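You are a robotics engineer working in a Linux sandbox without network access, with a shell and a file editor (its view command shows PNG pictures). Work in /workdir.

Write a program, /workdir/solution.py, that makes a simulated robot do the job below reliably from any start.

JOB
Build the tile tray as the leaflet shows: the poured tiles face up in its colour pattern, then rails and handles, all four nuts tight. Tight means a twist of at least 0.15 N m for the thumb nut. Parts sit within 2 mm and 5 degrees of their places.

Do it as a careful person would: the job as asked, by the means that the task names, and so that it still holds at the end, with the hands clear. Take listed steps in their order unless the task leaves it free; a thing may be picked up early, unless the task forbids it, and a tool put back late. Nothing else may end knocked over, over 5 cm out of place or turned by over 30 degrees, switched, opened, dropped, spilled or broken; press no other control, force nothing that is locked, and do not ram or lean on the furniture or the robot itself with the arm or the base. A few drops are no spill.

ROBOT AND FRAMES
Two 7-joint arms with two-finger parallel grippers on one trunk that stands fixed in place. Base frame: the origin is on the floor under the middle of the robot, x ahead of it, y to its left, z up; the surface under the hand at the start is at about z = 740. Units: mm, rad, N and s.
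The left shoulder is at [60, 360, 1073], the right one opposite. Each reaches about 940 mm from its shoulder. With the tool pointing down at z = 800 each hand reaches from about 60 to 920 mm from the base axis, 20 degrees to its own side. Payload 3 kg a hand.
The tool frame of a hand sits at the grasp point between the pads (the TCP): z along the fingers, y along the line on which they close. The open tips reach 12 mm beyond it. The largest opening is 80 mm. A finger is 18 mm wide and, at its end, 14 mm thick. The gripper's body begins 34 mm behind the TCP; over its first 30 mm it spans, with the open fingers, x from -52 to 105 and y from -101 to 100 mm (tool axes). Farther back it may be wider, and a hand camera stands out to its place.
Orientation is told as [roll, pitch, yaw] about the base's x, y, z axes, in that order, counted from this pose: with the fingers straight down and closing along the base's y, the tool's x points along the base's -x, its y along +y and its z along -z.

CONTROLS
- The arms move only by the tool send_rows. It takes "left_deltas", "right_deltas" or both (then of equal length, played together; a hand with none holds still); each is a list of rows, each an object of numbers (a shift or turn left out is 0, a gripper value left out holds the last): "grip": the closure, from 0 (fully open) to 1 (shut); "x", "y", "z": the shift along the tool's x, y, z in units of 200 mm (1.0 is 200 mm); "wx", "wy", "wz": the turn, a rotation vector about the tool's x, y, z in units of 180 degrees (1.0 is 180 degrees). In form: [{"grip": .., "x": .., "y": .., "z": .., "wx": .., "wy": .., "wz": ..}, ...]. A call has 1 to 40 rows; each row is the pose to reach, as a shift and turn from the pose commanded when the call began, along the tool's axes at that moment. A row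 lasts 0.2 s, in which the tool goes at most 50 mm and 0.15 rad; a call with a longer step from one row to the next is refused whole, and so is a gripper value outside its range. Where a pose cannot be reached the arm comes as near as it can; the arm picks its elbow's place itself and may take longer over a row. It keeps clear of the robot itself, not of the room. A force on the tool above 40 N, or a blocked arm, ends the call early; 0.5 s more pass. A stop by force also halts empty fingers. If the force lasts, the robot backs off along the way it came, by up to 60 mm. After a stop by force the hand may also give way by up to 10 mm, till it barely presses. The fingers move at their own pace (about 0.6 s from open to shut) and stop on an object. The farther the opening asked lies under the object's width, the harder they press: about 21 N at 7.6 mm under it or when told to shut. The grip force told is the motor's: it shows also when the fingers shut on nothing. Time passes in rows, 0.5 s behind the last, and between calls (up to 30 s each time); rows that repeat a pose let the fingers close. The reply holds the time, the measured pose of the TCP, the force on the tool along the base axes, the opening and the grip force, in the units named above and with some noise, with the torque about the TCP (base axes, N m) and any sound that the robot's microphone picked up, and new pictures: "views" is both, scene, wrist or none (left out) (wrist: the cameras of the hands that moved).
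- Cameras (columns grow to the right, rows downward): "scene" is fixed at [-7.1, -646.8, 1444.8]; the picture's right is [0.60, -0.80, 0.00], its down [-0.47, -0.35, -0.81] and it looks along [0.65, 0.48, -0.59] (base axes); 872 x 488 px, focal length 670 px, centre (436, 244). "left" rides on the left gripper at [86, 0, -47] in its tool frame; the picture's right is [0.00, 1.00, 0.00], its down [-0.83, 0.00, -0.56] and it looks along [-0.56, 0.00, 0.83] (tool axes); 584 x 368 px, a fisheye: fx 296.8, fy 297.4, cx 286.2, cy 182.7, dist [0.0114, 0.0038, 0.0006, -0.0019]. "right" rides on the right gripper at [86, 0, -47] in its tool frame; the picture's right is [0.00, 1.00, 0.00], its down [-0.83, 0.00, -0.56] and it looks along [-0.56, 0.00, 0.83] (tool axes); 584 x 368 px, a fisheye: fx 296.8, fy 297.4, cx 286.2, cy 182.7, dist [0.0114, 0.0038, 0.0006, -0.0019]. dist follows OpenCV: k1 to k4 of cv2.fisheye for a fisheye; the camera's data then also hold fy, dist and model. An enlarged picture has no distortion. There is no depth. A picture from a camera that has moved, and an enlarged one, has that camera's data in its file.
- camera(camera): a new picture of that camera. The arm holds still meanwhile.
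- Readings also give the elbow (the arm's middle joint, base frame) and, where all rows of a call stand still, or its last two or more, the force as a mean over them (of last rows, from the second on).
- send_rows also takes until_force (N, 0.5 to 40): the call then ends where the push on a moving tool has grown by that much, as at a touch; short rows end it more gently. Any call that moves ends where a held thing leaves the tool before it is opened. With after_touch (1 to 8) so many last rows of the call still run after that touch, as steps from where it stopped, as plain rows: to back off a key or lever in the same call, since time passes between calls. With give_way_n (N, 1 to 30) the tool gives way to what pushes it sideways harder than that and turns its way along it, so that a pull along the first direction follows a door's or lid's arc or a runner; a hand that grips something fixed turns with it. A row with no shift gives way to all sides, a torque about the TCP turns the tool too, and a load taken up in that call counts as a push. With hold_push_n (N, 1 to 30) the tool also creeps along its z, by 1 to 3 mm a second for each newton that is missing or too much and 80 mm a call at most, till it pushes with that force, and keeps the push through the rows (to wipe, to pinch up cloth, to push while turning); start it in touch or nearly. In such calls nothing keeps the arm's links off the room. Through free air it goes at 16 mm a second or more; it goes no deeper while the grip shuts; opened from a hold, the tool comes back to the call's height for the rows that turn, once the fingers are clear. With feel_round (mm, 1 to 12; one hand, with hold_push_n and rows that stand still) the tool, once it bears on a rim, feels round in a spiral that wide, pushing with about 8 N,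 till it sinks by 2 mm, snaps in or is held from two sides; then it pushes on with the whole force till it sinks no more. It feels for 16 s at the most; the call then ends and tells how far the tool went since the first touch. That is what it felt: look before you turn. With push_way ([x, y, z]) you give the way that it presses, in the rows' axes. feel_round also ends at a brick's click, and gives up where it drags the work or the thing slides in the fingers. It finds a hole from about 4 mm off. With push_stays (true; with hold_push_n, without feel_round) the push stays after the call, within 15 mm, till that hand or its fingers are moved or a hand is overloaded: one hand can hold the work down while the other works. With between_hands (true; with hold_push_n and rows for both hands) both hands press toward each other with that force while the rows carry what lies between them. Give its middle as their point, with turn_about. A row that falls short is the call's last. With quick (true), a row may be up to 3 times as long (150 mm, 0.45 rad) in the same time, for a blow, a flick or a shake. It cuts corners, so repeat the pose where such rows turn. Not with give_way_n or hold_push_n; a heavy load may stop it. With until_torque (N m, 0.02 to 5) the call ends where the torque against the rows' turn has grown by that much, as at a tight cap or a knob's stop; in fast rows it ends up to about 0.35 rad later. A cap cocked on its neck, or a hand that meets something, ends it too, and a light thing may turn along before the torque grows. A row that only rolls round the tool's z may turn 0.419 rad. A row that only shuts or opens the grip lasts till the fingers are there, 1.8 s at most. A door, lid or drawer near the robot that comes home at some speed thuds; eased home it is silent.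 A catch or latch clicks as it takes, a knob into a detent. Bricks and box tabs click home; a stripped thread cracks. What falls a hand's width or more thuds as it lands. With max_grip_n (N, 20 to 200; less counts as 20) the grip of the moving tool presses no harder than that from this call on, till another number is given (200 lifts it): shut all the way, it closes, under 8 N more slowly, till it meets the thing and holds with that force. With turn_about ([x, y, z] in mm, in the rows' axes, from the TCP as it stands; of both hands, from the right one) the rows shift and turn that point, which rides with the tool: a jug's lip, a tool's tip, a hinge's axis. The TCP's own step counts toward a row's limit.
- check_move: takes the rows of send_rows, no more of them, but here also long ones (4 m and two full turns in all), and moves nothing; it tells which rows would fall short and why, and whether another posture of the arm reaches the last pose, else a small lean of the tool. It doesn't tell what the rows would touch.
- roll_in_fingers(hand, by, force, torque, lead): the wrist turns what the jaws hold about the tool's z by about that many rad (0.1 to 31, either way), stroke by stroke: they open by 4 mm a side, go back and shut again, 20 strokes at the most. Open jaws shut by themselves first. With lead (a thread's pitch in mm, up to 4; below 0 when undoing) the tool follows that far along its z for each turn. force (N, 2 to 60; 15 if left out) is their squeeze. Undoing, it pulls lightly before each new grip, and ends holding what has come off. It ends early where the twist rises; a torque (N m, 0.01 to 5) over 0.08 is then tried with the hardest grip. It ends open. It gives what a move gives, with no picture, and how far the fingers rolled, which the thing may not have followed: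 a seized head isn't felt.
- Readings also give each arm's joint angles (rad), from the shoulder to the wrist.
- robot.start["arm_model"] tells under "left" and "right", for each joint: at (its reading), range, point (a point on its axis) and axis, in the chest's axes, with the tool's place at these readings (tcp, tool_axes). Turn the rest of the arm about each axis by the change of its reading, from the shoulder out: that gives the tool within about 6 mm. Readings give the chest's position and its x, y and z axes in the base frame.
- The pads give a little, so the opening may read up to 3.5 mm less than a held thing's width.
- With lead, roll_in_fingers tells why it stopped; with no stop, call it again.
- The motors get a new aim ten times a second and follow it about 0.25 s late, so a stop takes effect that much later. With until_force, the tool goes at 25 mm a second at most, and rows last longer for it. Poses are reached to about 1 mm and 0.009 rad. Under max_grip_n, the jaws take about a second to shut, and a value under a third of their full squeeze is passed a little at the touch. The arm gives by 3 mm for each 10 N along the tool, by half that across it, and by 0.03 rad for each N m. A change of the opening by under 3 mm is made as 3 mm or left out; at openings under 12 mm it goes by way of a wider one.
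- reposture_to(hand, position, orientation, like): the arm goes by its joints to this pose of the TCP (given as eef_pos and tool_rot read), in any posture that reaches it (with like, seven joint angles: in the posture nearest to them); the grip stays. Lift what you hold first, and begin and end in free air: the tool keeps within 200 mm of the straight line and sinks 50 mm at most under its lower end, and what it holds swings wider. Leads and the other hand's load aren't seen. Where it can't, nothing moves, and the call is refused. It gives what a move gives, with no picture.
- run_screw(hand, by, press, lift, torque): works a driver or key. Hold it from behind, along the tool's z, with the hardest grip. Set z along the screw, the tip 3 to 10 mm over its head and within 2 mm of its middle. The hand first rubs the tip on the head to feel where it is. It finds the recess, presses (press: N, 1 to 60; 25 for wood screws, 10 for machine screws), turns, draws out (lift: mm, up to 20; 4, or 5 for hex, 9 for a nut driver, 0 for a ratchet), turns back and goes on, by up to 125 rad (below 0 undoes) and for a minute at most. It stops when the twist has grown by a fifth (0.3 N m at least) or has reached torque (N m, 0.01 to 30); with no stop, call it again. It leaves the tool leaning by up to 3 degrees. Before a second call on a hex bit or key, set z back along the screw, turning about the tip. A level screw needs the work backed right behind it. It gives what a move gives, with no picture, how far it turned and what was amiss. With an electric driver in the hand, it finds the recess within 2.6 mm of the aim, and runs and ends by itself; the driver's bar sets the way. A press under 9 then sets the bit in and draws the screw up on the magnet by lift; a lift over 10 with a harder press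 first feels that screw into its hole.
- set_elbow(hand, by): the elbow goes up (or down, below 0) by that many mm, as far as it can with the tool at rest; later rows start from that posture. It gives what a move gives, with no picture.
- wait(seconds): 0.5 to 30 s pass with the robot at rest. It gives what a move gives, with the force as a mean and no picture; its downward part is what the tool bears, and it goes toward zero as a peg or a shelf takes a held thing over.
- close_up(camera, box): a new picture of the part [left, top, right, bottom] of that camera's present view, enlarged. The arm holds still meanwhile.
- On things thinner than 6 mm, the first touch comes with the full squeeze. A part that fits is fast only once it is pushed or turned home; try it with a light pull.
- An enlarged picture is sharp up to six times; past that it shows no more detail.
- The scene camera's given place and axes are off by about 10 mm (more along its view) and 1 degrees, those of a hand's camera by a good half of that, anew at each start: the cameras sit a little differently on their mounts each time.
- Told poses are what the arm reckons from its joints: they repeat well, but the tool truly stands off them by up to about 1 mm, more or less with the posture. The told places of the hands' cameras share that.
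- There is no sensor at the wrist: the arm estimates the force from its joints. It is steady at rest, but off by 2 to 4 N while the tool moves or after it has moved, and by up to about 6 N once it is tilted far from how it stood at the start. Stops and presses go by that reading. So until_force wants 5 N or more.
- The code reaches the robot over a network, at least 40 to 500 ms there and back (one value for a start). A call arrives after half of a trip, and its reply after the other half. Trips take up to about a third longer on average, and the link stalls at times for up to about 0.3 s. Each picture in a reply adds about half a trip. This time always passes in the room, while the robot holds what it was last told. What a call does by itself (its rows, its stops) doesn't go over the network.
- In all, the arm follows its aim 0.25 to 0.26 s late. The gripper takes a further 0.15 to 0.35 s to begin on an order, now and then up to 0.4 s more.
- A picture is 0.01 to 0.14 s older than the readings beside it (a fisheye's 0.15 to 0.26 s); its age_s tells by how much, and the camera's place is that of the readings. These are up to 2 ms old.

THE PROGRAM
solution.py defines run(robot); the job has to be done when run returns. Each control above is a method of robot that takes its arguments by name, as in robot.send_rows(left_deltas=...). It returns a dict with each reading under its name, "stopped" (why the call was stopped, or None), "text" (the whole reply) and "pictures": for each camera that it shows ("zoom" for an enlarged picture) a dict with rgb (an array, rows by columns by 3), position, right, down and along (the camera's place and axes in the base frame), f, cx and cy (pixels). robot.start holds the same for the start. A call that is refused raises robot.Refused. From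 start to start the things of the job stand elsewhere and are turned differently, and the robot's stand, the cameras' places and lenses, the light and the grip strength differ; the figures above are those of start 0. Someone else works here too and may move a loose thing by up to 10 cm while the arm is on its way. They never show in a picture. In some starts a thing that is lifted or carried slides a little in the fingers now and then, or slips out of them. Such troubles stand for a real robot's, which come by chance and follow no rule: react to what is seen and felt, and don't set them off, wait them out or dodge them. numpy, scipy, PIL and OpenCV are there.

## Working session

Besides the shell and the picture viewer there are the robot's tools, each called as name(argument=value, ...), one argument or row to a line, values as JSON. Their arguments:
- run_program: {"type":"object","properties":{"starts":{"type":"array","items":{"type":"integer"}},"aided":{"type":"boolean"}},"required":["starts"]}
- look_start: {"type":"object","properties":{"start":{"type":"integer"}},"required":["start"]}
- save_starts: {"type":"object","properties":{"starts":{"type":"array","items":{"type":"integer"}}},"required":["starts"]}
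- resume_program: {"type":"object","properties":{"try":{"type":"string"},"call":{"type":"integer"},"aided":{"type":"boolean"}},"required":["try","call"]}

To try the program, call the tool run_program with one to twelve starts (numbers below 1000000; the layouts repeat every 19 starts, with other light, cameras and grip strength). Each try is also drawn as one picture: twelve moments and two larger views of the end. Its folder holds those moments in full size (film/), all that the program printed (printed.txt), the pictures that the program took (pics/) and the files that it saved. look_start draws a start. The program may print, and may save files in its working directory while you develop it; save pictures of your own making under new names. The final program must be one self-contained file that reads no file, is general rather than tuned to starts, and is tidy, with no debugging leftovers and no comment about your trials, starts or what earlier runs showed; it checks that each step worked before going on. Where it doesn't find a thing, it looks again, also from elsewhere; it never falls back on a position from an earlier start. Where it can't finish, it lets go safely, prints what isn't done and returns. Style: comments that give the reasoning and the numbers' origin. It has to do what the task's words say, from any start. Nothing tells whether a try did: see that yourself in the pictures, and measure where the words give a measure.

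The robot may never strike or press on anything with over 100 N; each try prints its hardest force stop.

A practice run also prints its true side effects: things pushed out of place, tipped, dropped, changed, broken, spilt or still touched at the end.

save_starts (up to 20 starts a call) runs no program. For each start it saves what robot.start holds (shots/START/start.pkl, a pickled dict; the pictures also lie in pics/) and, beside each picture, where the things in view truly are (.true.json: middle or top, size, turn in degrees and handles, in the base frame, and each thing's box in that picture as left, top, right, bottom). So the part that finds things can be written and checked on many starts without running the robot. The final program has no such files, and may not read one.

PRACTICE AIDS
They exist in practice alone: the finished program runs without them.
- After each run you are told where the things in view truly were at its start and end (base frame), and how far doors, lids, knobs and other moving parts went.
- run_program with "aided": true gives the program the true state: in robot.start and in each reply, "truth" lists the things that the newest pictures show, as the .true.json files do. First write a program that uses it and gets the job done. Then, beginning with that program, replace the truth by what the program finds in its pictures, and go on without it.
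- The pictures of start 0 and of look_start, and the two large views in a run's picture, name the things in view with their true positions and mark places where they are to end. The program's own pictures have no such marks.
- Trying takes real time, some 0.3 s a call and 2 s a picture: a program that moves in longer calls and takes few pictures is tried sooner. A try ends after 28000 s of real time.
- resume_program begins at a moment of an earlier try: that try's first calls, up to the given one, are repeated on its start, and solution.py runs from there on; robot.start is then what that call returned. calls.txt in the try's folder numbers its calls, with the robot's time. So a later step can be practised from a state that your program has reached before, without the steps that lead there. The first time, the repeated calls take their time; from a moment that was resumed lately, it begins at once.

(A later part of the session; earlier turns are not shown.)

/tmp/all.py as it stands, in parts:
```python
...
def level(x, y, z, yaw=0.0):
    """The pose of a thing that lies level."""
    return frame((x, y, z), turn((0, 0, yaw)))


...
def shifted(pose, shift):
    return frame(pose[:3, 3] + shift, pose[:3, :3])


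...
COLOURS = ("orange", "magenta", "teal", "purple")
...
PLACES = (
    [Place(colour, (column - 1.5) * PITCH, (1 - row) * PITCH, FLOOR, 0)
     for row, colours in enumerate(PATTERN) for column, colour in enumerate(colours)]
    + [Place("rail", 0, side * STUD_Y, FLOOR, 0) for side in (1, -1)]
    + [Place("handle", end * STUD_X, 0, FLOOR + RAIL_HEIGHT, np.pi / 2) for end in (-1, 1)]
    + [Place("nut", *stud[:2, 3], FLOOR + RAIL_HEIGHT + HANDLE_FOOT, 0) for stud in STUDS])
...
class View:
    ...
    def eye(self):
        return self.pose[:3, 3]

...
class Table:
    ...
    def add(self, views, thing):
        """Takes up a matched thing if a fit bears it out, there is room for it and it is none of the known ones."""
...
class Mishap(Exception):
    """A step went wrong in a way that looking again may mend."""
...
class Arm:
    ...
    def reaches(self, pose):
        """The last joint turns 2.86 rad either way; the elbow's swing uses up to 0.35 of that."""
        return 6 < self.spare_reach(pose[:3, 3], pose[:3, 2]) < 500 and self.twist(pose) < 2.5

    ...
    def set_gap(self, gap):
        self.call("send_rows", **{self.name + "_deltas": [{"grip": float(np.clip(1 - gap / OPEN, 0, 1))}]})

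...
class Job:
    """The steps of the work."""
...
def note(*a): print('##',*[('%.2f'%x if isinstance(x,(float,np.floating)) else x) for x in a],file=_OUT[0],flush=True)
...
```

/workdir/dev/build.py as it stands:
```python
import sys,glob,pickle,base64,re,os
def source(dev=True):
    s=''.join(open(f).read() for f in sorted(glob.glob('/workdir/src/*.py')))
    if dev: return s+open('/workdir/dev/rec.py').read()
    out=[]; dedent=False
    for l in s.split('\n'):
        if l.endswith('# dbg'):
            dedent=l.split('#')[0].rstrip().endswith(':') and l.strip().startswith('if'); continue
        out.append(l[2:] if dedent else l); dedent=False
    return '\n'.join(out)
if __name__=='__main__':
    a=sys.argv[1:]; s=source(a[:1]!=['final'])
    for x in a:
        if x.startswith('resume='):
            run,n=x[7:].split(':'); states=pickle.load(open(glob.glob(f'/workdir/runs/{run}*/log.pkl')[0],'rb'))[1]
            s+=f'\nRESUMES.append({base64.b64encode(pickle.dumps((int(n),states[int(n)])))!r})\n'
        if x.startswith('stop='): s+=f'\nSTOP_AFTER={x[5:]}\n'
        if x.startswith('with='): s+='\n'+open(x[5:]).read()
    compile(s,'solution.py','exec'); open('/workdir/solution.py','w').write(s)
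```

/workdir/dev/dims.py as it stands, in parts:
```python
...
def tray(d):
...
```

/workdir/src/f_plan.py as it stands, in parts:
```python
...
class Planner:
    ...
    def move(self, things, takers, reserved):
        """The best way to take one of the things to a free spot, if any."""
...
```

```bash
cd /workdir; cut -c1-200 runs/052_start349/trace.txt | grep -v "camera camer\|wait secon" | head -90
```

```text
## === PLACE 7 magenta
## checkpoint 319 real 0
## drag magenta left [640.32  46.02 756.01] [-4.04 -9.15  0.  ] cost 0.00
320 send_rows right=11 (2.0) 428.0 [654.4, 41.9, 838.7] [-0.002, -0.002, -0.028] [-2.0, -0.2, -2.7] 79.9 0.1
321 close_up camer=right box=[108, 24, 486, 257] (1.0)
322 send_rows right=15 (1.8) 432.0 [640.3, -540.2, 1070.0] [0.002, 0.005, -0.002] [0.7, 0.9, -2.7] 79.9 0.1
323 send_rows left_=14 (1.4) 435.5 [642.6, 44.7, 850.9] [0.004, 0.002, 0.003] [0.7, -0.3, -1.1] 79.9 0.0
##     confirm magenta [639.79  45.03 757.51] 0.14 0.83 1.00 1.00
325 close_up camer=left box=[213, 110, 364, 228] (0.8)
##     confirm magenta [640.18  45.07 756.09] 0.18 0.57 1.00 0.94
##   part True [640.18  45.07 756.09] -1.70 moved [-0.14 -0.96  0.07]
326 send_rows left_=1 (0.8) 437.9 [642.2, 45.8, 850.7] [0.004, 0.002, 0.005] [0.3, -0.7, -1.3] 0.0 27.5
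327 send_rows left_=3 (0.5) 439.1 [642.5, 45.0, 785.4] [0.004, 0.002, 0.005] [0.4, 0.0, -1.1] 0.0 27.1
328 send_rows left_=9 until=6 (1.1) 440.9 [642.2, 44.9, 779.6] [0.004, 0.002, 0.005] [-0.4, -0.6, -0.6] 0.0 26.3 stopped in row 6 (left hand): the force on the tool changed by as much as was asked; th
329 send_rows left_=4 until=25 (1.4) 442.4 [638.8, 36.1, 779.9] [0.002, -0.002, 0.003] [1.8, 2.5, 5.6] 0.0 27.5
330 send_rows left_=4 (0.9) 443.8 [638.2, 36.3, 855.8] [0.004, 0.002, 0.005] [0.7, -0.9, -2.1] 0.0 27.1
331 send_rows left_=1 (0.6) 445.2 [638.3, 36.3, 855.8] [0.004, 0.002, 0.003] [-0.2, 0.0, -2.8] 79.9 0.1
##     confirm magenta [635.83  40.29 758.17] 0.02 0.86 1.00 1.00
## checkpoint 332 real 17
## pick magenta right [635.83  40.29 758.17] cost 0.00 lean 0.00 swing 0.15
333 send_rows left_=3 (0.9) 447.0 [637.6, 40.2, 841.4] [-0.004, 0.002, 0.15] [1.6, -0.8, -3.3] 79.9 0.1
334 close_up camer=left box=[122, 53, 453, 276] (0.8)
335 send_rows left_=14 (1.5) 450.9 [640.5, 540.9, 1068.4] [-0.002, -0.004, -0.002] [0.3, -0.6, -2.0] 79.9 0.0
336 send_rows right=15 (1.7) 454.7 [636.1, 40.5, 847.8] [0.028, -0.005, 1.722] [-2.3, -0.1, -0.2] 79.9 0.1
##     confirm magenta [635.05  39.59 757.25] 0.05 0.85 1.00 0.92
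338 close_up camer=right box=[205, 108, 360, 239] (0.8)
##     confirm magenta [634.67  39.8  757.21] 0.08 0.49 1.00 0.86
##   part True [634.67  39.8  757.21] 9.59 moved [-1.16 -0.49 -0.96]
339 send_rows right=1 (0.6) 456.7 [635.9, 40.5, 847.7] [0.028, -0.005, 1.722] [-2.3, -0.2, -0.2] 58.1 0.0
340 send_rows right=2 (0.5) 457.7 [635.2, 40.7, 792.2] [0.087, -0.014, 1.74] [-0.3, -0.5, -1.8] 58.1 0.0
341 send_rows right=3 until=9 (0.6) 459.1 [635.3, 39.8, 771.4] [0.086, -0.014, 1.738] [-0.3, 1.2, -1.1] 58.1 0.0
342 send_rows right=1 (1.3) 460.9 [636.2, 39.8, 771.5] [0.088, -0.014, 1.738] [0.4, 0.3, 0.2] 47.2 38.4
343 close_up camer=right box=[155, 227, 419, 361] (0.9)
##   picked 0.15 [-0.57  0.15  0.01] [-0. -0.  0.]
344 send_rows right=4 (1.3) 462.5 [636.2, 40.4, 806.2] [0.088, -0.014, 1.738] [-1.2, 0.2, -3.4] 47.2 37.7
345 close_up camer=right box=[155, 227, 419, 361] (0.8)
##   held 0.13 0.16 [-0.   -0.    0.39] [ 0. -2. -0.]
## !!! MISHAP the part doesn't show in the fingers
348 send_rows right=3 (0.9) 466.2 [636.0, 39.7, 841.1] [0.087, -0.012, 1.738] [-1.6, -1.2, -1.9] 47.2 38.0
349 send_rows right=4 (1.2) 467.8 [639.8, 159.6, 825.0] [-0.007, -0.002, 1.571] [-3.2, -1.3, -2.8] 47.2 37.9
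## set down magenta [640. 160. 740.]
351 send_rows right=3 (1.1) 469.4 [639.7, 160.7, 774.2] [-0.003, 0.0, 1.571] [-0.6, 1.2, -1.3] 47.2 37.5
352 send_rows right=4 until=6 (1.3) 471.1 [640.2, 160.7, 755.6] [-0.003, -0.002, 1.571] [-0.9, 0.2, 0.7] 47.2 37.6 stopped in row 4 (right hand): the force on the tool changed by as much as was asked;
353 send_rows right=1 (0.8) 472.8 [640.1, 160.7, 755.6] [-0.003, -0.002, 1.571] [-1.1, 0.3, 0.6] 56.2 0.0
354 send_rows right=1 (0.4) 473.8 [640.0, 160.0, 785.6] [-0.003, -0.002, 1.569] [-0.2, 1.0, -2.5] 56.2 0.1
355 send_rows right=15 (1.5) 477.6 [700.0, -250.4, 1069.5] [0.004, 0.101, 0.002] [0.5, 0.7, -4.0] 13.8 0.0
357 send_rows right=6 (0.8) 479.8 [599.4, -430.0, 1069.9] [0.0, 0.201, 0.002] [0.9, -0.1, -1.5] 13.8 0.1
359 send_rows right=6 (0.8) 481.9 [469.6, -269.7, 1070.1] [-0.002, 0.246, -0.004] [-0.5, -1.8, -0.3] 13.8 0.1
361 send_rows right=9 (1.2) 484.6 [640.2, -540.0, 1069.4] [0.0, 0.007, -0.004] [-1.3, 0.2, -3.7] 13.8 0.1
362 send_rows left_=8 (1.0) 487.0 [700.4, 249.7, 1069.7] [0.003, 0.099, 0.002] [0.6, -1.5, -0.7] 14.3 0.0
364 send_rows left_=6 (0.8) 489.2 [599.8, 430.1, 1070.2] [0.0, 0.197, -0.002] [0.4, -1.1, -1.1] 14.3 0.0
366 send_rows left_=6 (0.8) 491.3 [469.2, 269.4, 1070.2] [-0.002, 0.25, 0.004] [0.6, -0.4, -1.7] 14.3 0.0
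## survey True {}
## checkpoint 367 real 53
## pick magenta left [533.93 287.97 740.  ] cost 1.08 lean 0.00 swing 0.09
368 send_rows left_=7 (1.7) 495.7 [533.7, 288.2, 829.3] [0.002, 0.005, 0.171] [-0.1, -1.4, -1.4] 79.9 0.0
370 close_up camer=left box=[212, 119, 362, 241] (1.0)
##   part True [535.4  288.95 739.51] 9.34 moved [ 1.46  0.98 -0.49]
371 send_rows left_=1 (0.6) 497.6 [533.6, 288.1, 829.3] [0.002, 0.005, 0.171] [-0.1, -1.4, -1.3] 64.0 0.1
372 send_rows left_=2 (0.4) 498.6 [534.9, 288.4, 774.4] [0.002, 0.004, 0.162] [0.5, 0.4, -0.5] 64.0 0.0
373 send_rows left_=3 until=9 (0.6) 500.0 [535.5, 288.3, 753.7] [0.002, 0.004, 0.162] [0.3, 0.0, -1.4] 64.0 0.0
374 send_rows left_=1 (1.4) 502.1 [535.5, 288.4, 753.8] [0.0, 0.004, 0.162] [0.3, 0.0, -1.3] 47.0 37.5
375 close_up camer=left box=[163, 228, 410, 356] (0.9)
##   picked 0.79 [-0.16  0.37 -0.02] [-0. -1. -0.]
376 send_rows left_=4 (1.2) 503.8 [535.2, 288.7, 788.5] [0.0, 0.002, 0.162] [0.2, -0.3, -0.9] 47.0 38.0
377 close_up camer=left box=[164, 227, 411, 355] (1.0)
##   held 0.92 0.93 [-0.05  0.02 -0.01] [ 0. -3.  0.]
378 send_rows left_=15 (2.8) 507.8 [602.2, 38.6, 802.1] [-0.002, 0.002, -1.468] [0.3, -0.8, -2.3] 47.0 38.0
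379 close_up camer=left box=[134, 109, 442, 350] (1.0)
##   held 0.95 0.95 [-0.03 -0.01  0.  ] [-0. -1. -0.]
##   tray 0.66 [611.33 -40.45 739.44] 95.80 moved 0.49
380 send_rows left_=4 (1.3) 509.7 [603.4, 38.0, 776.8] [-0.002, 0.002, -1.466] [-0.3, -2.2, -2.7] 47.0 37.7
381 send_rows left_=1 until=7 (0.7) 510.6 [603.3, 39.2, 773.7] [-0.005, 0.002, -1.468] [-1.5, 0.2, 1.2] 47.0 38.4
##   lowered 6.73 [0.36 0.76 1.32] [ 5. -3. -2.]
382 send_rows left_=2 (1.1) 511.6 [603.1, 39.1, 773.7] [-0.005, 0.002, -1.468] [-2.5, -0.1, 2.0] 47.0 37.8
##   again [0.16 0.66 1.32] [ 5. -3. -2.]
383 send_rows left_=2 (1.2) 512.6 [603.0, 38.6, 773.7] [-0.003, 0.0, -1.466] [-1.8, -1.8, 2.8] 47.0 38.2
##   again [0.06 0.16 1.32] [ 3. -5. -4.]
384 close_up camer=left box=[164, 227, 411, 355] (1.0)
##   held 0.87 0.90 [-0.03  0.    0.01] [-0. -3. -0.]
385 send_rows left_=1 (1.5) 514.1 [602.9, 38.9, 773.9] [0.001, 0.002, -1.466] [-1.6, 2.5, 9.4] 56.2 0.0
386 send_rows left_=1 (0.6) 515.0 [602.4, 38.3, 797.0] [0.003, 0.002, -1.466] [0.7, -0.2, -1.3] 56.2 0.1
## checkpoint 386 real 76
387 send_rows left_=2 (0.7) 516.6 [602.9, 38.2, 836.0] [0.004, 0.002, -1.473] [-0.2, 0.7, -0.6] 79.9 0.0
388 close_up camer=left box=[124, 55, 448, 278] (0.9)
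##   tray 0.72 [611.07 -40.2  739.58] 95.90 moved 0.66
##   seated 0.88 0.97 2.08 [-1.27 -0.41 -1.35] [ 2.  6. -2.] 0.88
## === PLACE 8 purple
## checkpoint 388 real 78
## pick purple left [922.81 331.35 740.  ] cost 1.77 lean 20.63 swing 0.41
```

```bash
cd /workdir; cat > dev/xdrop.py <<'EOF'
_lower=Job.lower; _dropped=set(); _rng=[None]
def _dropping(self,arm,place,tool):
    if _rng[0] is None: _rng[0]=np.random.default_rng(int(abs(tool[0,3]*1000)))
    r=_rng[0]
    if place.kind in COLOURS and place not in _dropped:
        _dropped.add(place); tray=self.table.tray.pose
        for _ in range(50):
            mode=r.integers(0,3); local=np.array([place.x,place.y])
            if mode==0: spot=r.uniform((-95,-75),(95,75)); yaw=r.uniform(-0.6,0.6)
            elif mode==1: spot=local+r.uniform(-65,65,2); yaw=r.normal(0,0.05)
            else: spot=local+np.eye(2)[r.integers(0,2)]*r.choice([-1,1])*r.uniform(12,45); yaw=r.normal(0,0.01)
            goal=shifted(tool,tray[:3,:3]@(*(spot-local),40))@level(0,0,0,yaw)
            if abs(spot[0])<100 and abs(spot[1])<85 and arm.reaches(goal): break
        arm.move(goal,step=25); arm.set_gap(70); print('drop',PLACES.index(place),mode,spot.round()); note('DROP',mode,spot)
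        raise Mishap('test')
    return _lower(self,arm,place,tool)
Job.lower=_dropping
EOF
python3 dev/build.py with=dev/xdrop.py stop=12
```

```text
(no output)
```

run_program(
  starts=[349,341,352,344],
)

```text
start 349: the program ran to its end; ended at 1580 s after 1173 calls; force stops 3, the hardest at 40 N; side effects: none; picture: runs/053_start349/film.png
truly, at the start (base frame, mm): tray base middle [725.0, 16.0, 760.0], turned -83.0 degrees; poured tile middle [585.0, 506.0, 744.0], turned -41.0 degrees; poured tile middle [623.0, 309.0, 744.0], turned 24.0 degrees; poured tile middle [551.0, 404.0, 744.0], turned -84.0 degrees; poured tile middle [790.0, 469.0, 744.0], turned -145.0 degrees; poured tile middle [618.0, 204.0, 744.0], turned -63.0 degrees; poured tile middle [523.0, 144.0, 744.0], turned 129.0 degrees; poured tile middle [836.0, 244.0, 744.0], turned 46.0 degrees; poured tile middle [534.0, 288.0, 744.0], turned 9.0 degrees; poured tile middle [923.0, 332.0, 744.0], turned -78.0 degrees; poured tile middle [710.0, 248.0, 744.0], turned 53.0 degrees; poured tile middle [695.0, 424.0, 744.0], turned -80.0 degrees; poured tile middle [540.0, -25.0, 744.0], turned -120.0 degrees; side rail middle [675.0, -150.0, 748.0], turned 0.0 degrees; tray handle middle [876.0, -293.0, 758.0], turned -122.0 degrees; side rail middle [641.0, -206.0, 748.0], turned 9.0 degrees
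truly, at the end (base frame, mm): tray base middle [611.0, -39.0, 760.0], turned -84.0 degrees; poured tile middle [565.0, -124.0, 756.0], turned -84.0 degrees; poured tile middle [618.0, -118.0, 756.0], turned 96.0 degrees; poured tile middle [613.0, -65.0, 756.0], turned -174.0 degrees; poured tile middle [549.0, 35.0, 756.0], turned 96.0 degrees; poured tile middle [602.0, 41.0, 756.0], turned -174.0 degrees; poured tile middle [608.0, -13.0, 756.0], turned 96.0 degrees; poured tile middle [666.0, -60.0, 756.0], turned -174.0 degrees; poured tile middle [560.0, -70.0, 756.0], turned -174.0 degrees; poured tile middle [672.0, -113.0, 756.0], turned -174.0 degrees; poured tile middle [555.0, -18.0, 756.0], turned -174.0 degrees; poured tile middle [661.0, -7.0, 756.0], turned -84.0 degrees; poured tile middle [656.0, 45.0, 756.0], turned -85.0 degrees; side rail middle [821.0, -359.0, 748.0], turned -30.0 degrees; tray handle middle [876.0, -293.0, 758.0], turned -122.0 degrees; side rail middle [642.0, -206.0, 748.0], turned 9.0 degrees
drop 0 1 [-51.  64.]
mishap at 0 orange test
drop 1 2 [-26.  72.]
mishap at 1 magenta test
mishap at 1 magenta stopped in row 5 (right hand): the held thing left the tool; the comma
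drop 2 0 [ -8. -63.]
mishap at 2 teal test
drop 3 2 [80. 41.]
mishap at 3 purple test
mishap at 4 magenta stopped in row 4 (left hand): the held thing left the tool; the comman
drop 4 2 [-80.  28.]
mishap at 4 magenta test
mishap at 4 magenta there is no room for the fingers
mishap at 4 magenta there is no room for the fingers
solution.py:1883: RuntimeWarning: invalid value encountered in arccos
  note('pick', thing.kind, arm.name, thing.pose[:3, 3], 'cost', grip.cost, 'lean', np.degrees(np.arccos(-way[2, 2])), 'swing', arm.swing)  # dbg
drop 5 2 [-26.  30.]
mishap at 5 teal test
mishap at 5 teal there is no room for the fingers
drop 6 0 [-77.  12.]
mishap at 6 teal test
drop 7 1 [ 72. -46.]
mishap at 7 magenta test
drop 8 0 [ 56. -18.]
mishap at 8 purple test
drop 9 2 [-48. -53.]
mishap at 9 teal test
mishap at 9 teal there is no room for the fingers
mishap at 9 teal there is no room for the fingers
mishap at 9 teal there is no room for the fingers
mishap at 9 teal there is no room for the fingers
drop 10 2 [ 69. -53.]
mishap at 10 magenta test
mishap at 10 magenta the part doesn't show in the fingers
drop 11 1 [ 75. -10.]
mishap at 11 orange test
Not finished: told to stop. Still to be mounted: {'rail': 2, 'handle': 2, 'nut': 4}
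Traceback (most recent call last):
  File "solution.py", line 2315, in run
    job.fill(places[0])
    ~~~~~~~~^^^^^^^^^^^
  File "solution.py", line 2279, in fill
    self.arms[0].robot.checkpoint(self)  # dbg
    ~~~~~~~~~~~~~~~~~~~~~~~~~~~~~^^^^^^
  File "solution.py", line 2362, in checkpoint
    if STOP_AFTER and PLACES.index(s.place)>=STOP_AFTER: raise Unfinished('told to stop')
                                                         ^^^^^^^^^^^^^^^^^^^^^^^^^^^^^^^^
<run_path>.Unfinished: told to stop

start 341: the program ran to its end; ended at 1572 s after 1069 calls; force stops 2, the hardest at 40 N; side effects: none; picture: runs/053_start341/film.png
truly, at the start (base frame, mm): tray base middle [631.0, 134.0, 760.0], turned -95.0 degrees; poured tile middle [803.0, 351.0, 744.0], turned 101.0 degrees; poured tile middle [870.0, 433.0, 744.0], turned 78.0 degrees; poured tile middle [492.0, 671.0, 744.0], turned 61.0 degrees; poured tile middle [540.0, 485.0, 744.0], turned 156.0 degrees; poured tile middle [471.0, 181.0, 744.0], turned 11.0 degrees; poured tile middle [864.0, 514.0, 744.0], turned 130.0 degrees; poured tile middle [464.0, 79.0, 744.0], turned -179.0 degrees; poured tile middle [508.0, 333.0, 744.0], turned 8.0 degrees; poured tile middle [672.0, 349.0, 744.0], turned 177.0 degrees; poured tile middle [738.0, 436.0, 744.0], turned -23.0 degrees; poured tile middle [458.0, 469.0, 744.0], turned 43.0 degrees; poured tile middle [767.0, 593.0, 744.0], turned 92.0 degrees; side rail middle [667.0, -33.0, 748.0], turned -2.0 degrees; tray handle middle [605.0, -255.0, 758.0], turned 91.0 degrees; side rail middle [598.0, -119.0, 748.0], turned -4.0 degrees
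truly, at the end (base frame, mm): tray base middle [631.0, 134.0, 760.0], turned -95.0 degrees; poured tile middle [571.0, 59.0, 756.0], turned -95.0 degrees; poured tile middle [686.0, 156.0, 756.0], turned -5.0 degrees; poured tile middle [633.0, 160.0, 756.0], turned -96.0 degrees; poured tile middle [677.0, 50.0, 756.0], turned 85.0 degrees; poured tile middle [623.0, 54.0, 756.0], turned -95.0 degrees; poured tile middle [681.0, 103.0, 756.0], turned 85.0 degrees; poured tile middle [629.0, 107.0, 756.0], turned 175.0 degrees; poured tile middle [637.0, 213.0, 756.0], turned 175.0 degrees; poured tile middle [584.0, 218.0, 756.0], turned -5.0 degrees; poured tile middle [580.0, 165.0, 756.0], turned 85.0 degrees; poured tile middle [575.0, 112.0, 756.0], turned -95.0 degrees; poured tile middle [691.0, 208.0, 756.0], turned -5.0 degrees; side rail middle [667.0, -33.0, 748.0], turned -2.0 degrees; tray handle middle [605.0, -255.0, 758.0], turned 91.0 degrees; side rail middle [598.0, -119.0, 748.0], turned -4.0 degrees
drop 0 0 [-45. -20.]
mishap at 0 orange test
mishap at 1 magenta the fingers met something on their way down
drop 1 2 [-26.  69.]
mishap at 1 magenta test
drop 2 2 [53. 53.]
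mishap at 2 teal test
solution.py:1883: RuntimeWarning: invalid value encountered in arccos
  note('pick', thing.kind, arm.name, thing.pose[:3, 3], 'cost', grip.cost, 'lean', np.degrees(np.arccos(-way[2, 2])), 'swing', arm.swing)  # dbg
mishap at 2 teal a part is no longer where it was: {'handle': 1}
mishap at 2 teal a part is no longer where it was: {'handle': 1}
drop 3 2 [35. 53.]
mishap at 3 purple test
drop 4 1 [-80.  -1.]
mishap at 4 magenta test
mending 4 magenta
drop 5 0 [-41.  45.]
mishap at 5 teal test
drop 6 0 [-3.  1.]
mishap at 6 teal test
drop 7 2 [80. 32.]
mishap at 7 magenta test
mishap at 7 magenta the fingers met something on their way down
mishap at 7 magenta there is no room for the fingers
mishap at 7 magenta there is no room for the fingers
drop 8 1 [-31.  -4.]
mishap at 8 purple test
drop 9 2 [-52. -53.]
mishap at 9 teal test
mishap at 9 teal there is no room for the fingers
drop 10 2 [ 48. -53.]
mishap at 10 magenta test
mishap at 10 magenta there is no room for the fingers
drop 11 2 [ 80. -16.]
mishap at 11 orange test
Not finished: told to stop. Still to be mounted: {'rail': 2, 'handle': 2, 'nut': 4}
Traceback (most recent call last):
  File "solution.py", line 2315, in run
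    job.fill(places[0])
    ~~~~~~~~^^^^^^^^^^^
  File "solution.py", line 2279, in fill
    self.arms[0].robot.checkpoint(self)  # dbg
    ~~~~~~~~~~~~~~~~~~~~~~~~~~~~~^^^^^^
  File "solution.py", line 2362, in checkpoint
    if STOP_AFTER and PLACES.index(s.place)>=STOP_AFTER: raise Unfinished('told to stop')
                                                         ^^^^^^^^^^^^^^^^^^^^^^^^^^^^^^^^
<run_path>.Unfinished: told to stop

start 352: the program ran to its end; ended at 2697 s after 1711 calls; force stops 0; side effects: none; picture: runs/053_start352/film.png
truly, at the start (base frame, mm): tray base middle [758.0, 77.0, 760.0], turned -152.0 degrees; poured tile middle [826.0, 492.0, 744.0], turned -57.0 degrees; poured tile middle [814.0, 612.0, 744.0], turned -128.0 degrees; poured tile middle [674.0, 286.0, 744.0], turned 141.0 degrees; poured tile middle [720.0, 532.0, 744.0], turned 114.0 degrees; poured tile middle [569.0, 464.0, 744.0], turned -73.0 degrees; poured tile middle [578.0, 342.0, 744.0], turned 42.0 degrees; poured tile middle [772.0, 295.0, 744.0], turned 37.0 degrees; poured tile middle [547.0, 214.0, 744.0], turned 115.0 degrees; poured tile middle [547.0, 105.0, 744.0], turned -64.0 degrees; poured tile middle [903.0, 306.0, 744.0], turned -101.0 degrees; poured tile middle [630.0, 551.0, 744.0], turned -15.0 degrees; poured tile middle [659.0, 448.0, 744.0], turned -141.0 degrees; side rail middle [543.0, -107.0, 748.0], turned 88.0 degrees; tray handle middle [848.0, -404.0, 758.0], turned 75.0 degrees; side rail middle [757.0, -167.0, 748.0], turned 175.0 degrees
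truly, at the end (base frame, mm): tray base middle [657.0, 177.0, 760.0], turned -175.0 degrees; poured tile middle [826.0, 492.0, 744.0], turned -57.0 degrees; poured tile middle [814.0, 612.0, 744.0], turned -128.0 degrees; poured tile middle [679.0, 232.0, 756.0], turned -176.0 degrees; poured tile middle [732.0, 236.0, 756.0], turned 5.0 degrees; poured tile middle [737.0, 183.0, 756.0], turned -175.0 degrees; poured tile middle [631.0, 175.0, 756.0], turned -85.0 degrees; poured tile middle [684.0, 179.0, 756.0], turned -85.0 degrees; poured tile middle [627.0, 228.0, 756.0], turned 5.0 degrees; poured tile middle [582.0, 117.0, 756.0], turned 4.0 degrees; poured tile middle [681.0, 163.0, 765.0], turned 177.0 degrees; poured tile middle [577.0, 171.0, 756.0], turned -86.0 degrees; poured tile middle [574.0, 223.0, 756.0], turned 94.0 degrees; side rail middle [543.0, -107.0, 748.0], turned 88.0 degrees; tray handle middle [848.0, -404.0, 758.0], turned 75.0 degrees; side rail middle [757.0, -167.0, 748.0], turned 175.0 degrees
mishap at 0 orange a part is no longer where it was: {'teal': 1}
drop 0 0 [-59.  73.]
mishap at 0 orange test
drop 1 2 [-26.  66.]
mishap at 1 magenta test
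drop 2 0 [ 24. -45.]
mishap at 2 teal test
mishap at 2 teal stopped in row 4 (left hand): the held thing left the tool; the comman
drop 3 2 [80. 29.]
mishap at 3 purple test
drop 4 0 [ 70. -66.]
mishap at 4 magenta test
mishap at 4 magenta stopped in row 5 (left hand): the held thing left the tool; the comman
drop 5 0 [ 21. -23.]
mishap at 5 teal test
solution.py:1883: RuntimeWarning: invalid value encountered in arccos
  note('pick', thing.kind, arm.name, thing.pose[:3, 3], 'cost', grip.cost, 'lean', np.degrees(np.arccos(-way[2, 2])), 'swing', arm.swing)  # dbg
mishap at 5 teal a part is no longer where it was: {'magenta': 1}
mishap at 5 teal a part is no longer where it was: {'magenta': 1}
mishap at 5 teal a part is no longer where it was: {'magenta': 1}
drop 6 0 [-84.  68.]
mishap at 6 teal test
mishap at 6 teal the part doesn't show in the fingers
drop 7 2 [80. 42.]
mishap at 7 magenta test
drop 8 2 [-80. -15.]
mishap at 8 purple test
mishap at 8 purple a part is no longer where it was: {'nut': 1}
mishap at 9 teal stopped in row 4 (left hand): the held thing left the tool; the comman
drop 9 0 [ 24. -17.]
mishap at 9 teal test
mishap at 9 teal no teal part is to be seen
mishap at 9 teal no teal part is to be seen
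mishap at 9 teal no teal part is to be seen
mishap at 9 teal no teal part is to be seen
mishap at 9 teal no teal part is to be seen
mishap at 9 teal no teal part is to be seen
mishap at 9 teal no teal part is to be seen
mishap at 9 teal no teal part is to be seen
mishap at 9 teal no teal part is to be seen
mishap at 9 teal no teal part is to be seen
mishap at 9 teal no teal part is to be seen
Not finished: no teal part is to be seen. Still to be mounted: {'teal': 1, 'magenta': 1, 'orange': 1, 'rail': 2, 'handle': 2, 'nut': 4}
Traceback (most recent call last):
  File "solution.py", line 2315, in run
    job.fill(places[0])
    ~~~~~~~~^^^^^^^^^^^
  File "solution.py", line 2290, in fill
    raise Unfinished(trouble or "no way was found to bring the next part to its place")
<run_path>.Unfinished: no teal part is to be seen

start 344: the program ran to its end; ended at 2001 s after 1178 calls; force stops 0; side effects: none; picture: runs/053_start344/film.png
truly, at the start (base frame, mm): tray base middle [703.0, -39.0, 760.0], turned -91.0 degrees; poured tile middle [887.0, 285.0, 744.0], turned 128.0 degrees; poured tile middle [719.0, 400.0, 744.0], turned 64.0 degrees; poured tile middle [756.0, 500.0, 744.0], turned -53.0 degrees; poured tile middle [597.0, 393.0, 744.0], turned 144.0 degrees; poured tile middle [669.0, 161.0, 744.0], turned -157.0 degrees; poured tile middle [570.0, 279.0, 744.0], turned 101.0 degrees; poured tile middle [878.0, -87.0, 744.0], turned 31.0 degrees; poured tile middle [648.0, 295.0, 744.0], turned -154.0 degrees; poured tile middle [881.0, 374.0, 744.0], turned 96.0 degrees; poured tile middle [754.0, 288.0, 744.0], turned 164.0 degrees; poured tile middle [632.0, 539.0, 744.0], turned 52.0 degrees; poured tile middle [871.0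, 203.0, 744.0], turned 159.0 degrees; side rail middle [725.0, -200.0, 748.0], turned 0.0 degrees; tray handle middle [683.0, -312.0, 758.0], turned -91.0 degrees; side rail middle [761.0, -252.0, 748.0], turned 2.0 degrees
truly, at the end (base frame, mm): tray base middle [658.0, -17.0, 760.0], turned -91.0 degrees; poured tile middle [887.0, 285.0, 744.0], turned 128.0 degrees; poured tile middle [660.0, 62.0, 756.0], turned 89.0 degrees; poured tile middle [658.0, -44.0, 756.0], turned -91.0 degrees; poured tile middle [607.0, 63.0, 756.0], turned 179.0 degrees; poured tile middle [656.0, -97.0, 756.0], turned 179.0 degrees; poured tile middle [605.0, 10.0, 756.0], turned -1.0 degrees; poured tile middle [764.0, -9.0, 756.0], turned 58.0 degrees; poured tile middle [648.0, 295.0, 744.0], turned -154.0 degrees; poured tile middle [709.0, -98.0, 756.0], turned 179.0 degrees; poured tile middle [659.0, 9.0, 756.0], turned 179.0 degrees; poured tile middle [604.0, -42.0, 756.0], turned -2.0 degrees; poured tile middle [604.0, -96.0, 756.0], turned -2.0 degrees; side rail middle [725.0, -200.0, 748.0], turned 0.0 degrees; tray handle middle [683.0, -312.0, 758.0], turned -91.0 degrees; side rail middle [761.0, -252.0, 748.0], turned 2.0 degrees
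drop 0 0 [-45.   8.]
mishap at 0 orange test
mishap at 0 orange there is no room for the fingers
drop 1 2 [ 1. 53.]
mishap at 1 magenta test
drop 2 0 [69. 20.]
mishap at 2 teal test
drop 3 2 [80. 12.]
mishap at 3 purple test
mishap at 3 purple there is no room for the fingers
mishap at 3 purple the part doesn't show in the fingers
drop 4 1 [-20.  12.]
mishap at 4 magenta test
mishap at 4 magenta a part is no longer where it was: {'magenta': 1}
mishap at 4 magenta there is no room for the fingers
mishap at 4 magenta there is no room for the fingers
mishap at 4 magenta a part is no longer where it was: {'magenta': 1}
mishap at 4 magenta there is no room for the fingers
mishap at 4 magenta there is no room for the fingers
drop 5 0 [-67. -13.]
mishap at 5 teal test
drop 6 0 [-71.  47.]
mishap at 6 teal test
drop 7 0 [-10. -65.]
mishap at 7 magenta test
drop 8 0 [-89.  -5.]
mishap at 8 purple test
drop 9 1 [  6. -84.]
mishap at 9 teal test
mishap at 9 teal the left arm fell short
mishap at 9 teal the left arm fell short
mishap at 9 teal the left arm fell short
mishap at 9 teal the left arm fell short
mishap at 9 teal the left arm fell short
mishap at 9 teal the left arm fell short
mishap at 9 teal the left arm fell short
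mishap at 9 teal the left arm fell short
mishap at 9 teal the left arm fell short
mishap at 9 teal the left arm fell short
mishap at 9 teal the left arm fell short
mishap at 9 teal the left arm fell short
Not finished: the left arm fell short. Still to be mounted: {'teal': 1, 'magenta': 1, 'orange': 1, 'rail': 2, 'handle': 2, 'nut': 4}
Traceback (most recent call last):
  File "solution.py", line 2315, in run
    job.fill(places[0])
    ~~~~~~~~^^^^^^^^^^^
  File "solution.py", line 2290, in fill
    raise Unfinished(trouble or "no way was found to bring the next part to its place")
<run_path>.Unfinished: the left arm fell short
```

```bash
cd /workdir; n=$(grep -n "fell short" runs/053_start344/trace.txt | head -1 | cut -d: -f1); sed -n "$((n-28)),$((n+32))p" runs/053_start344/trace.txt | cut -c1-210 | grep -v "camera camer"; sed -n 1,131p src/e_arm.py
```

```text
##   held 0.96 0.96 [-0.01 -0.03  0.05] [-0.  1. -0.]
##   tray 0.85 [657.45 -16.19 739.03] 88.50 moved 2.61
952 send_rows left_=2 (1.9) 1497.4 [741.2, -11.3, 804.3] [-0.002, 0.002, -1.679] [0.2, 0.3, -1.5] 47.0 31.8
953 send_rows left_=1 (1.4) 1498.8 [741.6, -11.6, 804.1] [0.0, 0.004, -1.688] [0.9, 0.6, -1.3] 70.1 0.1
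## DROP 1 [  5.74 -83.62]
## !!! MISHAP test
954 wait secon=0.5 (1.0) 1500.1 [640.5, -540.0, 1070.6] [0.0, 0.002, 0.005] [-1.6, 2.9, 1.5] 56.1 0.1
955 send_rows left_=3 (1.7) 1501.6 [741.1, -11.5, 863.1] [-0.002, 0.004, -1.688] [0.8, 1.6, -2.2] 70.1 0.1
956 wait secon=0.5 (1.1) 1502.9 [640.5, -539.9, 1070.6] [0.0, 0.002, 0.005] [-1.2, 2.5, 1.0] 56.1 0.2
957 send_rows left_=14 (3.1) 1506.7 [699.1, 250.2, 1070.0] [-0.003, 0.101, 0.002] [1.4, -0.3, -0.2] 14.3 0.0
959 send_rows left_=6 (1.3) 1509.3 [599.2, 430.8, 1068.9] [-0.003, 0.196, -0.004] [2.2, 0.2, -0.5] 14.3 0.0
961 send_rows left_=6 (1.6) 1511.8 [469.8, 269.5, 1069.4] [-0.002, 0.246, 0.003] [1.8, 0.3, 0.8] 14.3 0.0
963 send_rows left_=9 (2.5) 1515.7 [638.7, 539.6, 1069.0] [-0.002, 0.005, -0.002] [1.6, 0.2, -0.2] 14.3 0.1
964 send_rows right=8 (2.3) 1518.3 [701.2, -250.1, 1069.7] [-0.004, 0.098, -0.007] [-0.6, 2.2, 0.0] 14.7 0.1
966 send_rows right=6 (2.3) 1521.0 [600.2, -429.8, 1069.1] [0.0, 0.195, 0.002] [0.2, 2.7, -0.1] 14.7 0.0
968 send_rows right=6 (1.7) 1523.7 [469.9, -269.8, 1069.3] [0.0, 0.245, -0.003] [-0.1, 0.1, 0.4] 14.7 0.0
##     confirm teal [762.16 -13.08 752.77] 0.41 0.72 1.00 1.00
## survey True {}
## checkpoint 969 real 1639
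## pick teal left [762.16 -13.08 752.77] cost 1.57 lean 20.63 swing 0.23
970 send_rows right=9 (5.5) 1530.8 [639.5, -540.5, 1069.7] [0.002, -0.002, 0.0] [-1.7, 1.7, 0.9] 14.7 0.0
971 send_rows left_=28 (5.5) 1537.7 [788.7, 12.2, 840.4] [0.002, 0.001, 2.761] [2.4, -0.5, -1.4] 80.0 0.3
## !!! MISHAP the left arm fell short
972 wait secon=0.5 (0.9) 1539.0 [640.2, -540.1, 1069.6] [0.002, -0.002, 0.0] [-0.3, 2.6, -0.3] 14.7 0.0
973 send_rows left_=3 (1.3) 1540.4 [788.4, 12.9, 900.4] [0.004, 0.001, 2.761] [2.8, 0.9, -1.7] 80.0 0.2
974 wait secon=0.5 (1.0) 1541.7 [640.3, -539.8, 1069.6] [0.002, -0.002, 0.0] [-1.3, 2.7, 0.5] 14.7 0.1
975 send_rows left_=27 (4.9) 1548.0 [700.7, 249.7, 1071.3] [0.002, 0.099, 0.0] [0.6, -0.1, -1.8] 14.1 0.1
977 send_rows left_=6 (2.3) 1551.2 [601.9, 429.5, 1070.1] [0.003, 0.197, 0.002] [1.4, -0.5, 0.5] 14.1 0.0
979 send_rows left_=6 (1.6) 1553.8 [470.2, 270.4, 1070.5] [0.004, 0.253, 0.002] [3.0, 0.6, -0.2] 14.1 0.0
981 send_rows left_=9 (2.0) 1556.9 [641.4, 540.5, 1070.3] [0.002, 0.002, -0.007] [2.5, 0.8, -0.4] 14.1 0.0
982 reposture_to hand=left posit=[640.0, 540.0, 1070.0] orien=[0, 0, 0] like=[-0.3, 0.18, 0.0, 1.84, 0.0, 1.13, -0.3] (1.4) 1558.7 [640.1, 539.9, 1070.6] [0.005, 0.002, 0.002] [1.9, 1.1, -0.7] 14.1 0.0
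    TEXT 
983 send_rows right=8 (2.3) 1561.3 [700.4, -250.5, 1069.6] [-0.002, 0.098, -0.005] [-1.7, 2.1, -0.1] 14.7 0.1
985 send_rows right=6 (2.3) 1563.9 [600.1, -430.3, 1070.1] [0.0, 0.206, 0.006] [0.3, 1.0, 1.4] 14.7 0.0
987 send_rows right=6 (1.5) 1566.4 [470.3, -269.6, 1070.2] [-0.002, 0.248, 0.0] [0.9, 1.8, 0.4] 14.7 0.1
##     confirm teal [764.49 -11.36 751.69] 0.38 0.73 1.00 1.00
## survey True {}
## checkpoint 988 real 1682
## pick teal left [764.49 -11.36 751.69] cost 1.54 lean 20.63 swing 0.01
989 send_rows right=9 (3.5) 1573.2 [639.9, -540.8, 1069.8] [0.002, 0.003, 0.0] [-1.3, 1.0, 0.1] 14.7 0.0
990 send_rows left_=28 (4.8) 1579.6 [788.0, 10.8, 843.6] [0.003, 0.003, 2.763] [1.8, -0.4, -0.9] 80.0 0.0
## !!! MISHAP the left arm fell short
991 wait secon=0.5 (1.0) 1580.9 [639.9, -540.5, 1069.8] [0.002, 0.003, 0.0] [-1.9, 0.8, 1.9] 14.7 0.0
992 send_rows left_=3 (1.3) 1582.3 [787.7, 11.0, 904.2] [0.005, 0.005, 2.763] [2.7, 0.8, -1.8] 80.0 0.1
993 wait secon=0.5 (0.8) 1583.7 [639.9, -540.6, 1069.8] [0.002, 0.003, 0.0] [-1.5, 0.7, 1.9] 14.7 0.1
994 send_rows left_=27 (4.8) 1590.0 [700.6, 249.9, 1069.8] [0.004, 0.098, 0.0] [2.2, 1.6, -1.4] 13.7 0.1
996 send_rows left_=6 (1.8) 1592.6 [600.9, 430.9, 1069.8] [-0.002, 0.202, -0.002] [1.8, 0.7, -0.4] 13.7 0.1


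# ----------------------------------------------------------------------------
# The arms
# ----------------------------------------------------------------------------

# The hand camera in the tool's frame as the robot's description gives it.
MOUNT = frame((86, 0, -47), np.array([[0, 1, 0], [-0.8268, 0, -0.5624], [-0.5624, 0, 0.8268]]).T)
OPEN = 80.0
HOME_JOINTS = [-0.3, 0.18, 0.0, 1.84, 0.0, 1.13, -0.3]  # of either arm at home, with its elbow straight up


class Mishap(Exception):
    """A step went wrong in a way that looking again may mend."""


class Unfinished(Exception):
    """The job can't go on."""


class Arm:
    """One arm with its hand and camera. Both arms share the newest `readings`."""

    def __init__(self, robot, readings, name):
        self.robot, self.readings, self.name = robot, readings, name
        self.side = 1 if name == "left" else -1
        self.shoulder = np.array([60.0, 360.0 * self.side, 1073.0])
        self.mount = MOUNT
        self.lens = robot.start["pictures"][name]
        # Out of the other arm's way, and far enough out that the elbow stays ahead of the shoulder.
        self.home = upright((640, 540 * self.side, 1070))
        self.thing = self.held = None  # the part in the fingers, and its pose in the tool's frame
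        self.green = View(self.lens, self.pose, MOUNT, self.gap).table_colour()
        self.forget_aim()

    def call(self, control, **arguments):
        try:
            reply = getattr(self.robot, control)(**arguments)
        except self.robot.Refused as refusal:
            raise Mishap(f"{control} was refused: {refusal}") from refusal
        self.readings.update(reply)
        return reply

    @property
    def pose(self):
        axes = Rotation.from_euler("xyz", self.readings[self.name + "_tool_rot"]).as_matrix() @ DOWN
        return frame(self.readings[self.name + "_eef_pos"], axes)

    @property
    def gap(self):
        return float(self.readings[self.name + "_finger_gap"])

    @property
    def joints(self):
        return self.readings[self.name + "_joint angles"]

    @property
    def swing(self):
        """The third joint's angle: it creeps up on long ways, and the joints' ranges are lost to it."""
        return abs(self.joints[2])

    @property
    def wrist(self):
        """The last joint's angle from the middle of its range."""
        return self.joints[6] + np.pi / 4

    @property
    def at_stop(self):
        """The last joint's stops lie at 2.86 rad. There the arm sticks until that joint is turned back."""
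        return abs(self.wrist) > 2.75

    def holds(self, width):
        """Whether the shut fingers have something of this width between them. The pads give by up to 3.5 mm."""
        return max(width - 4.5, 1) < self.gap < width + 2.5

    # -- what the arm can reach

    def azimuth(self, position):
        return np.arctan2(position[1] - self.shoulder[1], position[0] - self.shoulder[0])

    def yaw_middle(self, position):
        """The yaw that puts the last joint in the middle of its range."""
        return self.azimuth(position) - self.side * np.pi / 4

    def coordinates(self, pose):
        """Position, lean (a level rotation vector) and yaw, counted as the last joint turns:
        a straight line in these never takes that joint through its stop."""
        axis = np.cross(-UP, pose[:3, 2])
        lean = unit(axis) * np.arctan2(np.linalg.norm(axis), -pose[2, 2])
        # With that joint near a stop, the half-turn beyond the stop still counts as that side.
        middle = self.yaw_middle(pose[:3, 3]) + 0.2 * self.side * self.wrist
        yaw = middle + wrap(yaw_of(turn(-lean) @ pose[:3, :3] @ DOWN) - middle)
        return np.array([*pose[:3, 3], *lean[:2], yaw])

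    @staticmethod
    def pose_at(coordinates):
        return frame(coordinates[:3], turn((*coordinates[3:5], 0)) @ turn((0, 0, coordinates[5])) @ DOWN)

    def spare_reach(self, positions, way=-UP):
        """How many mm the arm could still stretch with its fingers pointing that way. By arm_model the
        wrist lies 207 mm behind the TCP, 88 mm off the tool's axis and at most 719 mm from the shoulder."""
        offset = self.shoulder - (positions - 207 * way)
        along = offset @ way
        return 719 - np.hypot(along, np.sqrt(np.abs((offset ** 2).sum(-1) - along ** 2)) - 88)

    def twist(self, pose):
        """How far the last joint would be turned from its middle in a pose."""
        return abs(self.coordinates(pose)[5] - self.yaw_middle(pose[:3, 3]))

    def reaches(self, pose):
        """The last joint turns 2.86 rad either way; the elbow's swing uses up to 0.35 of that."""
        return 6 < self.spare_reach(pose[:3, 3], pose[:3, 2]) < 500 and self.twist(pose) < 2.5

    # -- moving

    def forget_aim(self):
        """Rows count from the commanded pose, which no reading tells. Each free move lands about
        0.4 mm and 3 mrad off it at random, so a running mean of the landings finds it."""
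        self.aim, self.landings = self.pose, 1

    def path(self, start, stations, step):
        """Poses through the stations, at most `step` mm and 0.14 rad apart."""
        poses, here = [], self.coordinates(start)
        for station in stations:
            there = self.coordinates(station)
            change = there - here
            count = max(np.linalg.norm(change[:3]) / step, np.linalg.norm(change[3:]) / 0.14, 1)
            poses += [self.pose_at(here + change * share) for share in np.linspace(0, 1, int(np.ceil(count)) + 1)[1:]]
            here = there
        return poses
```

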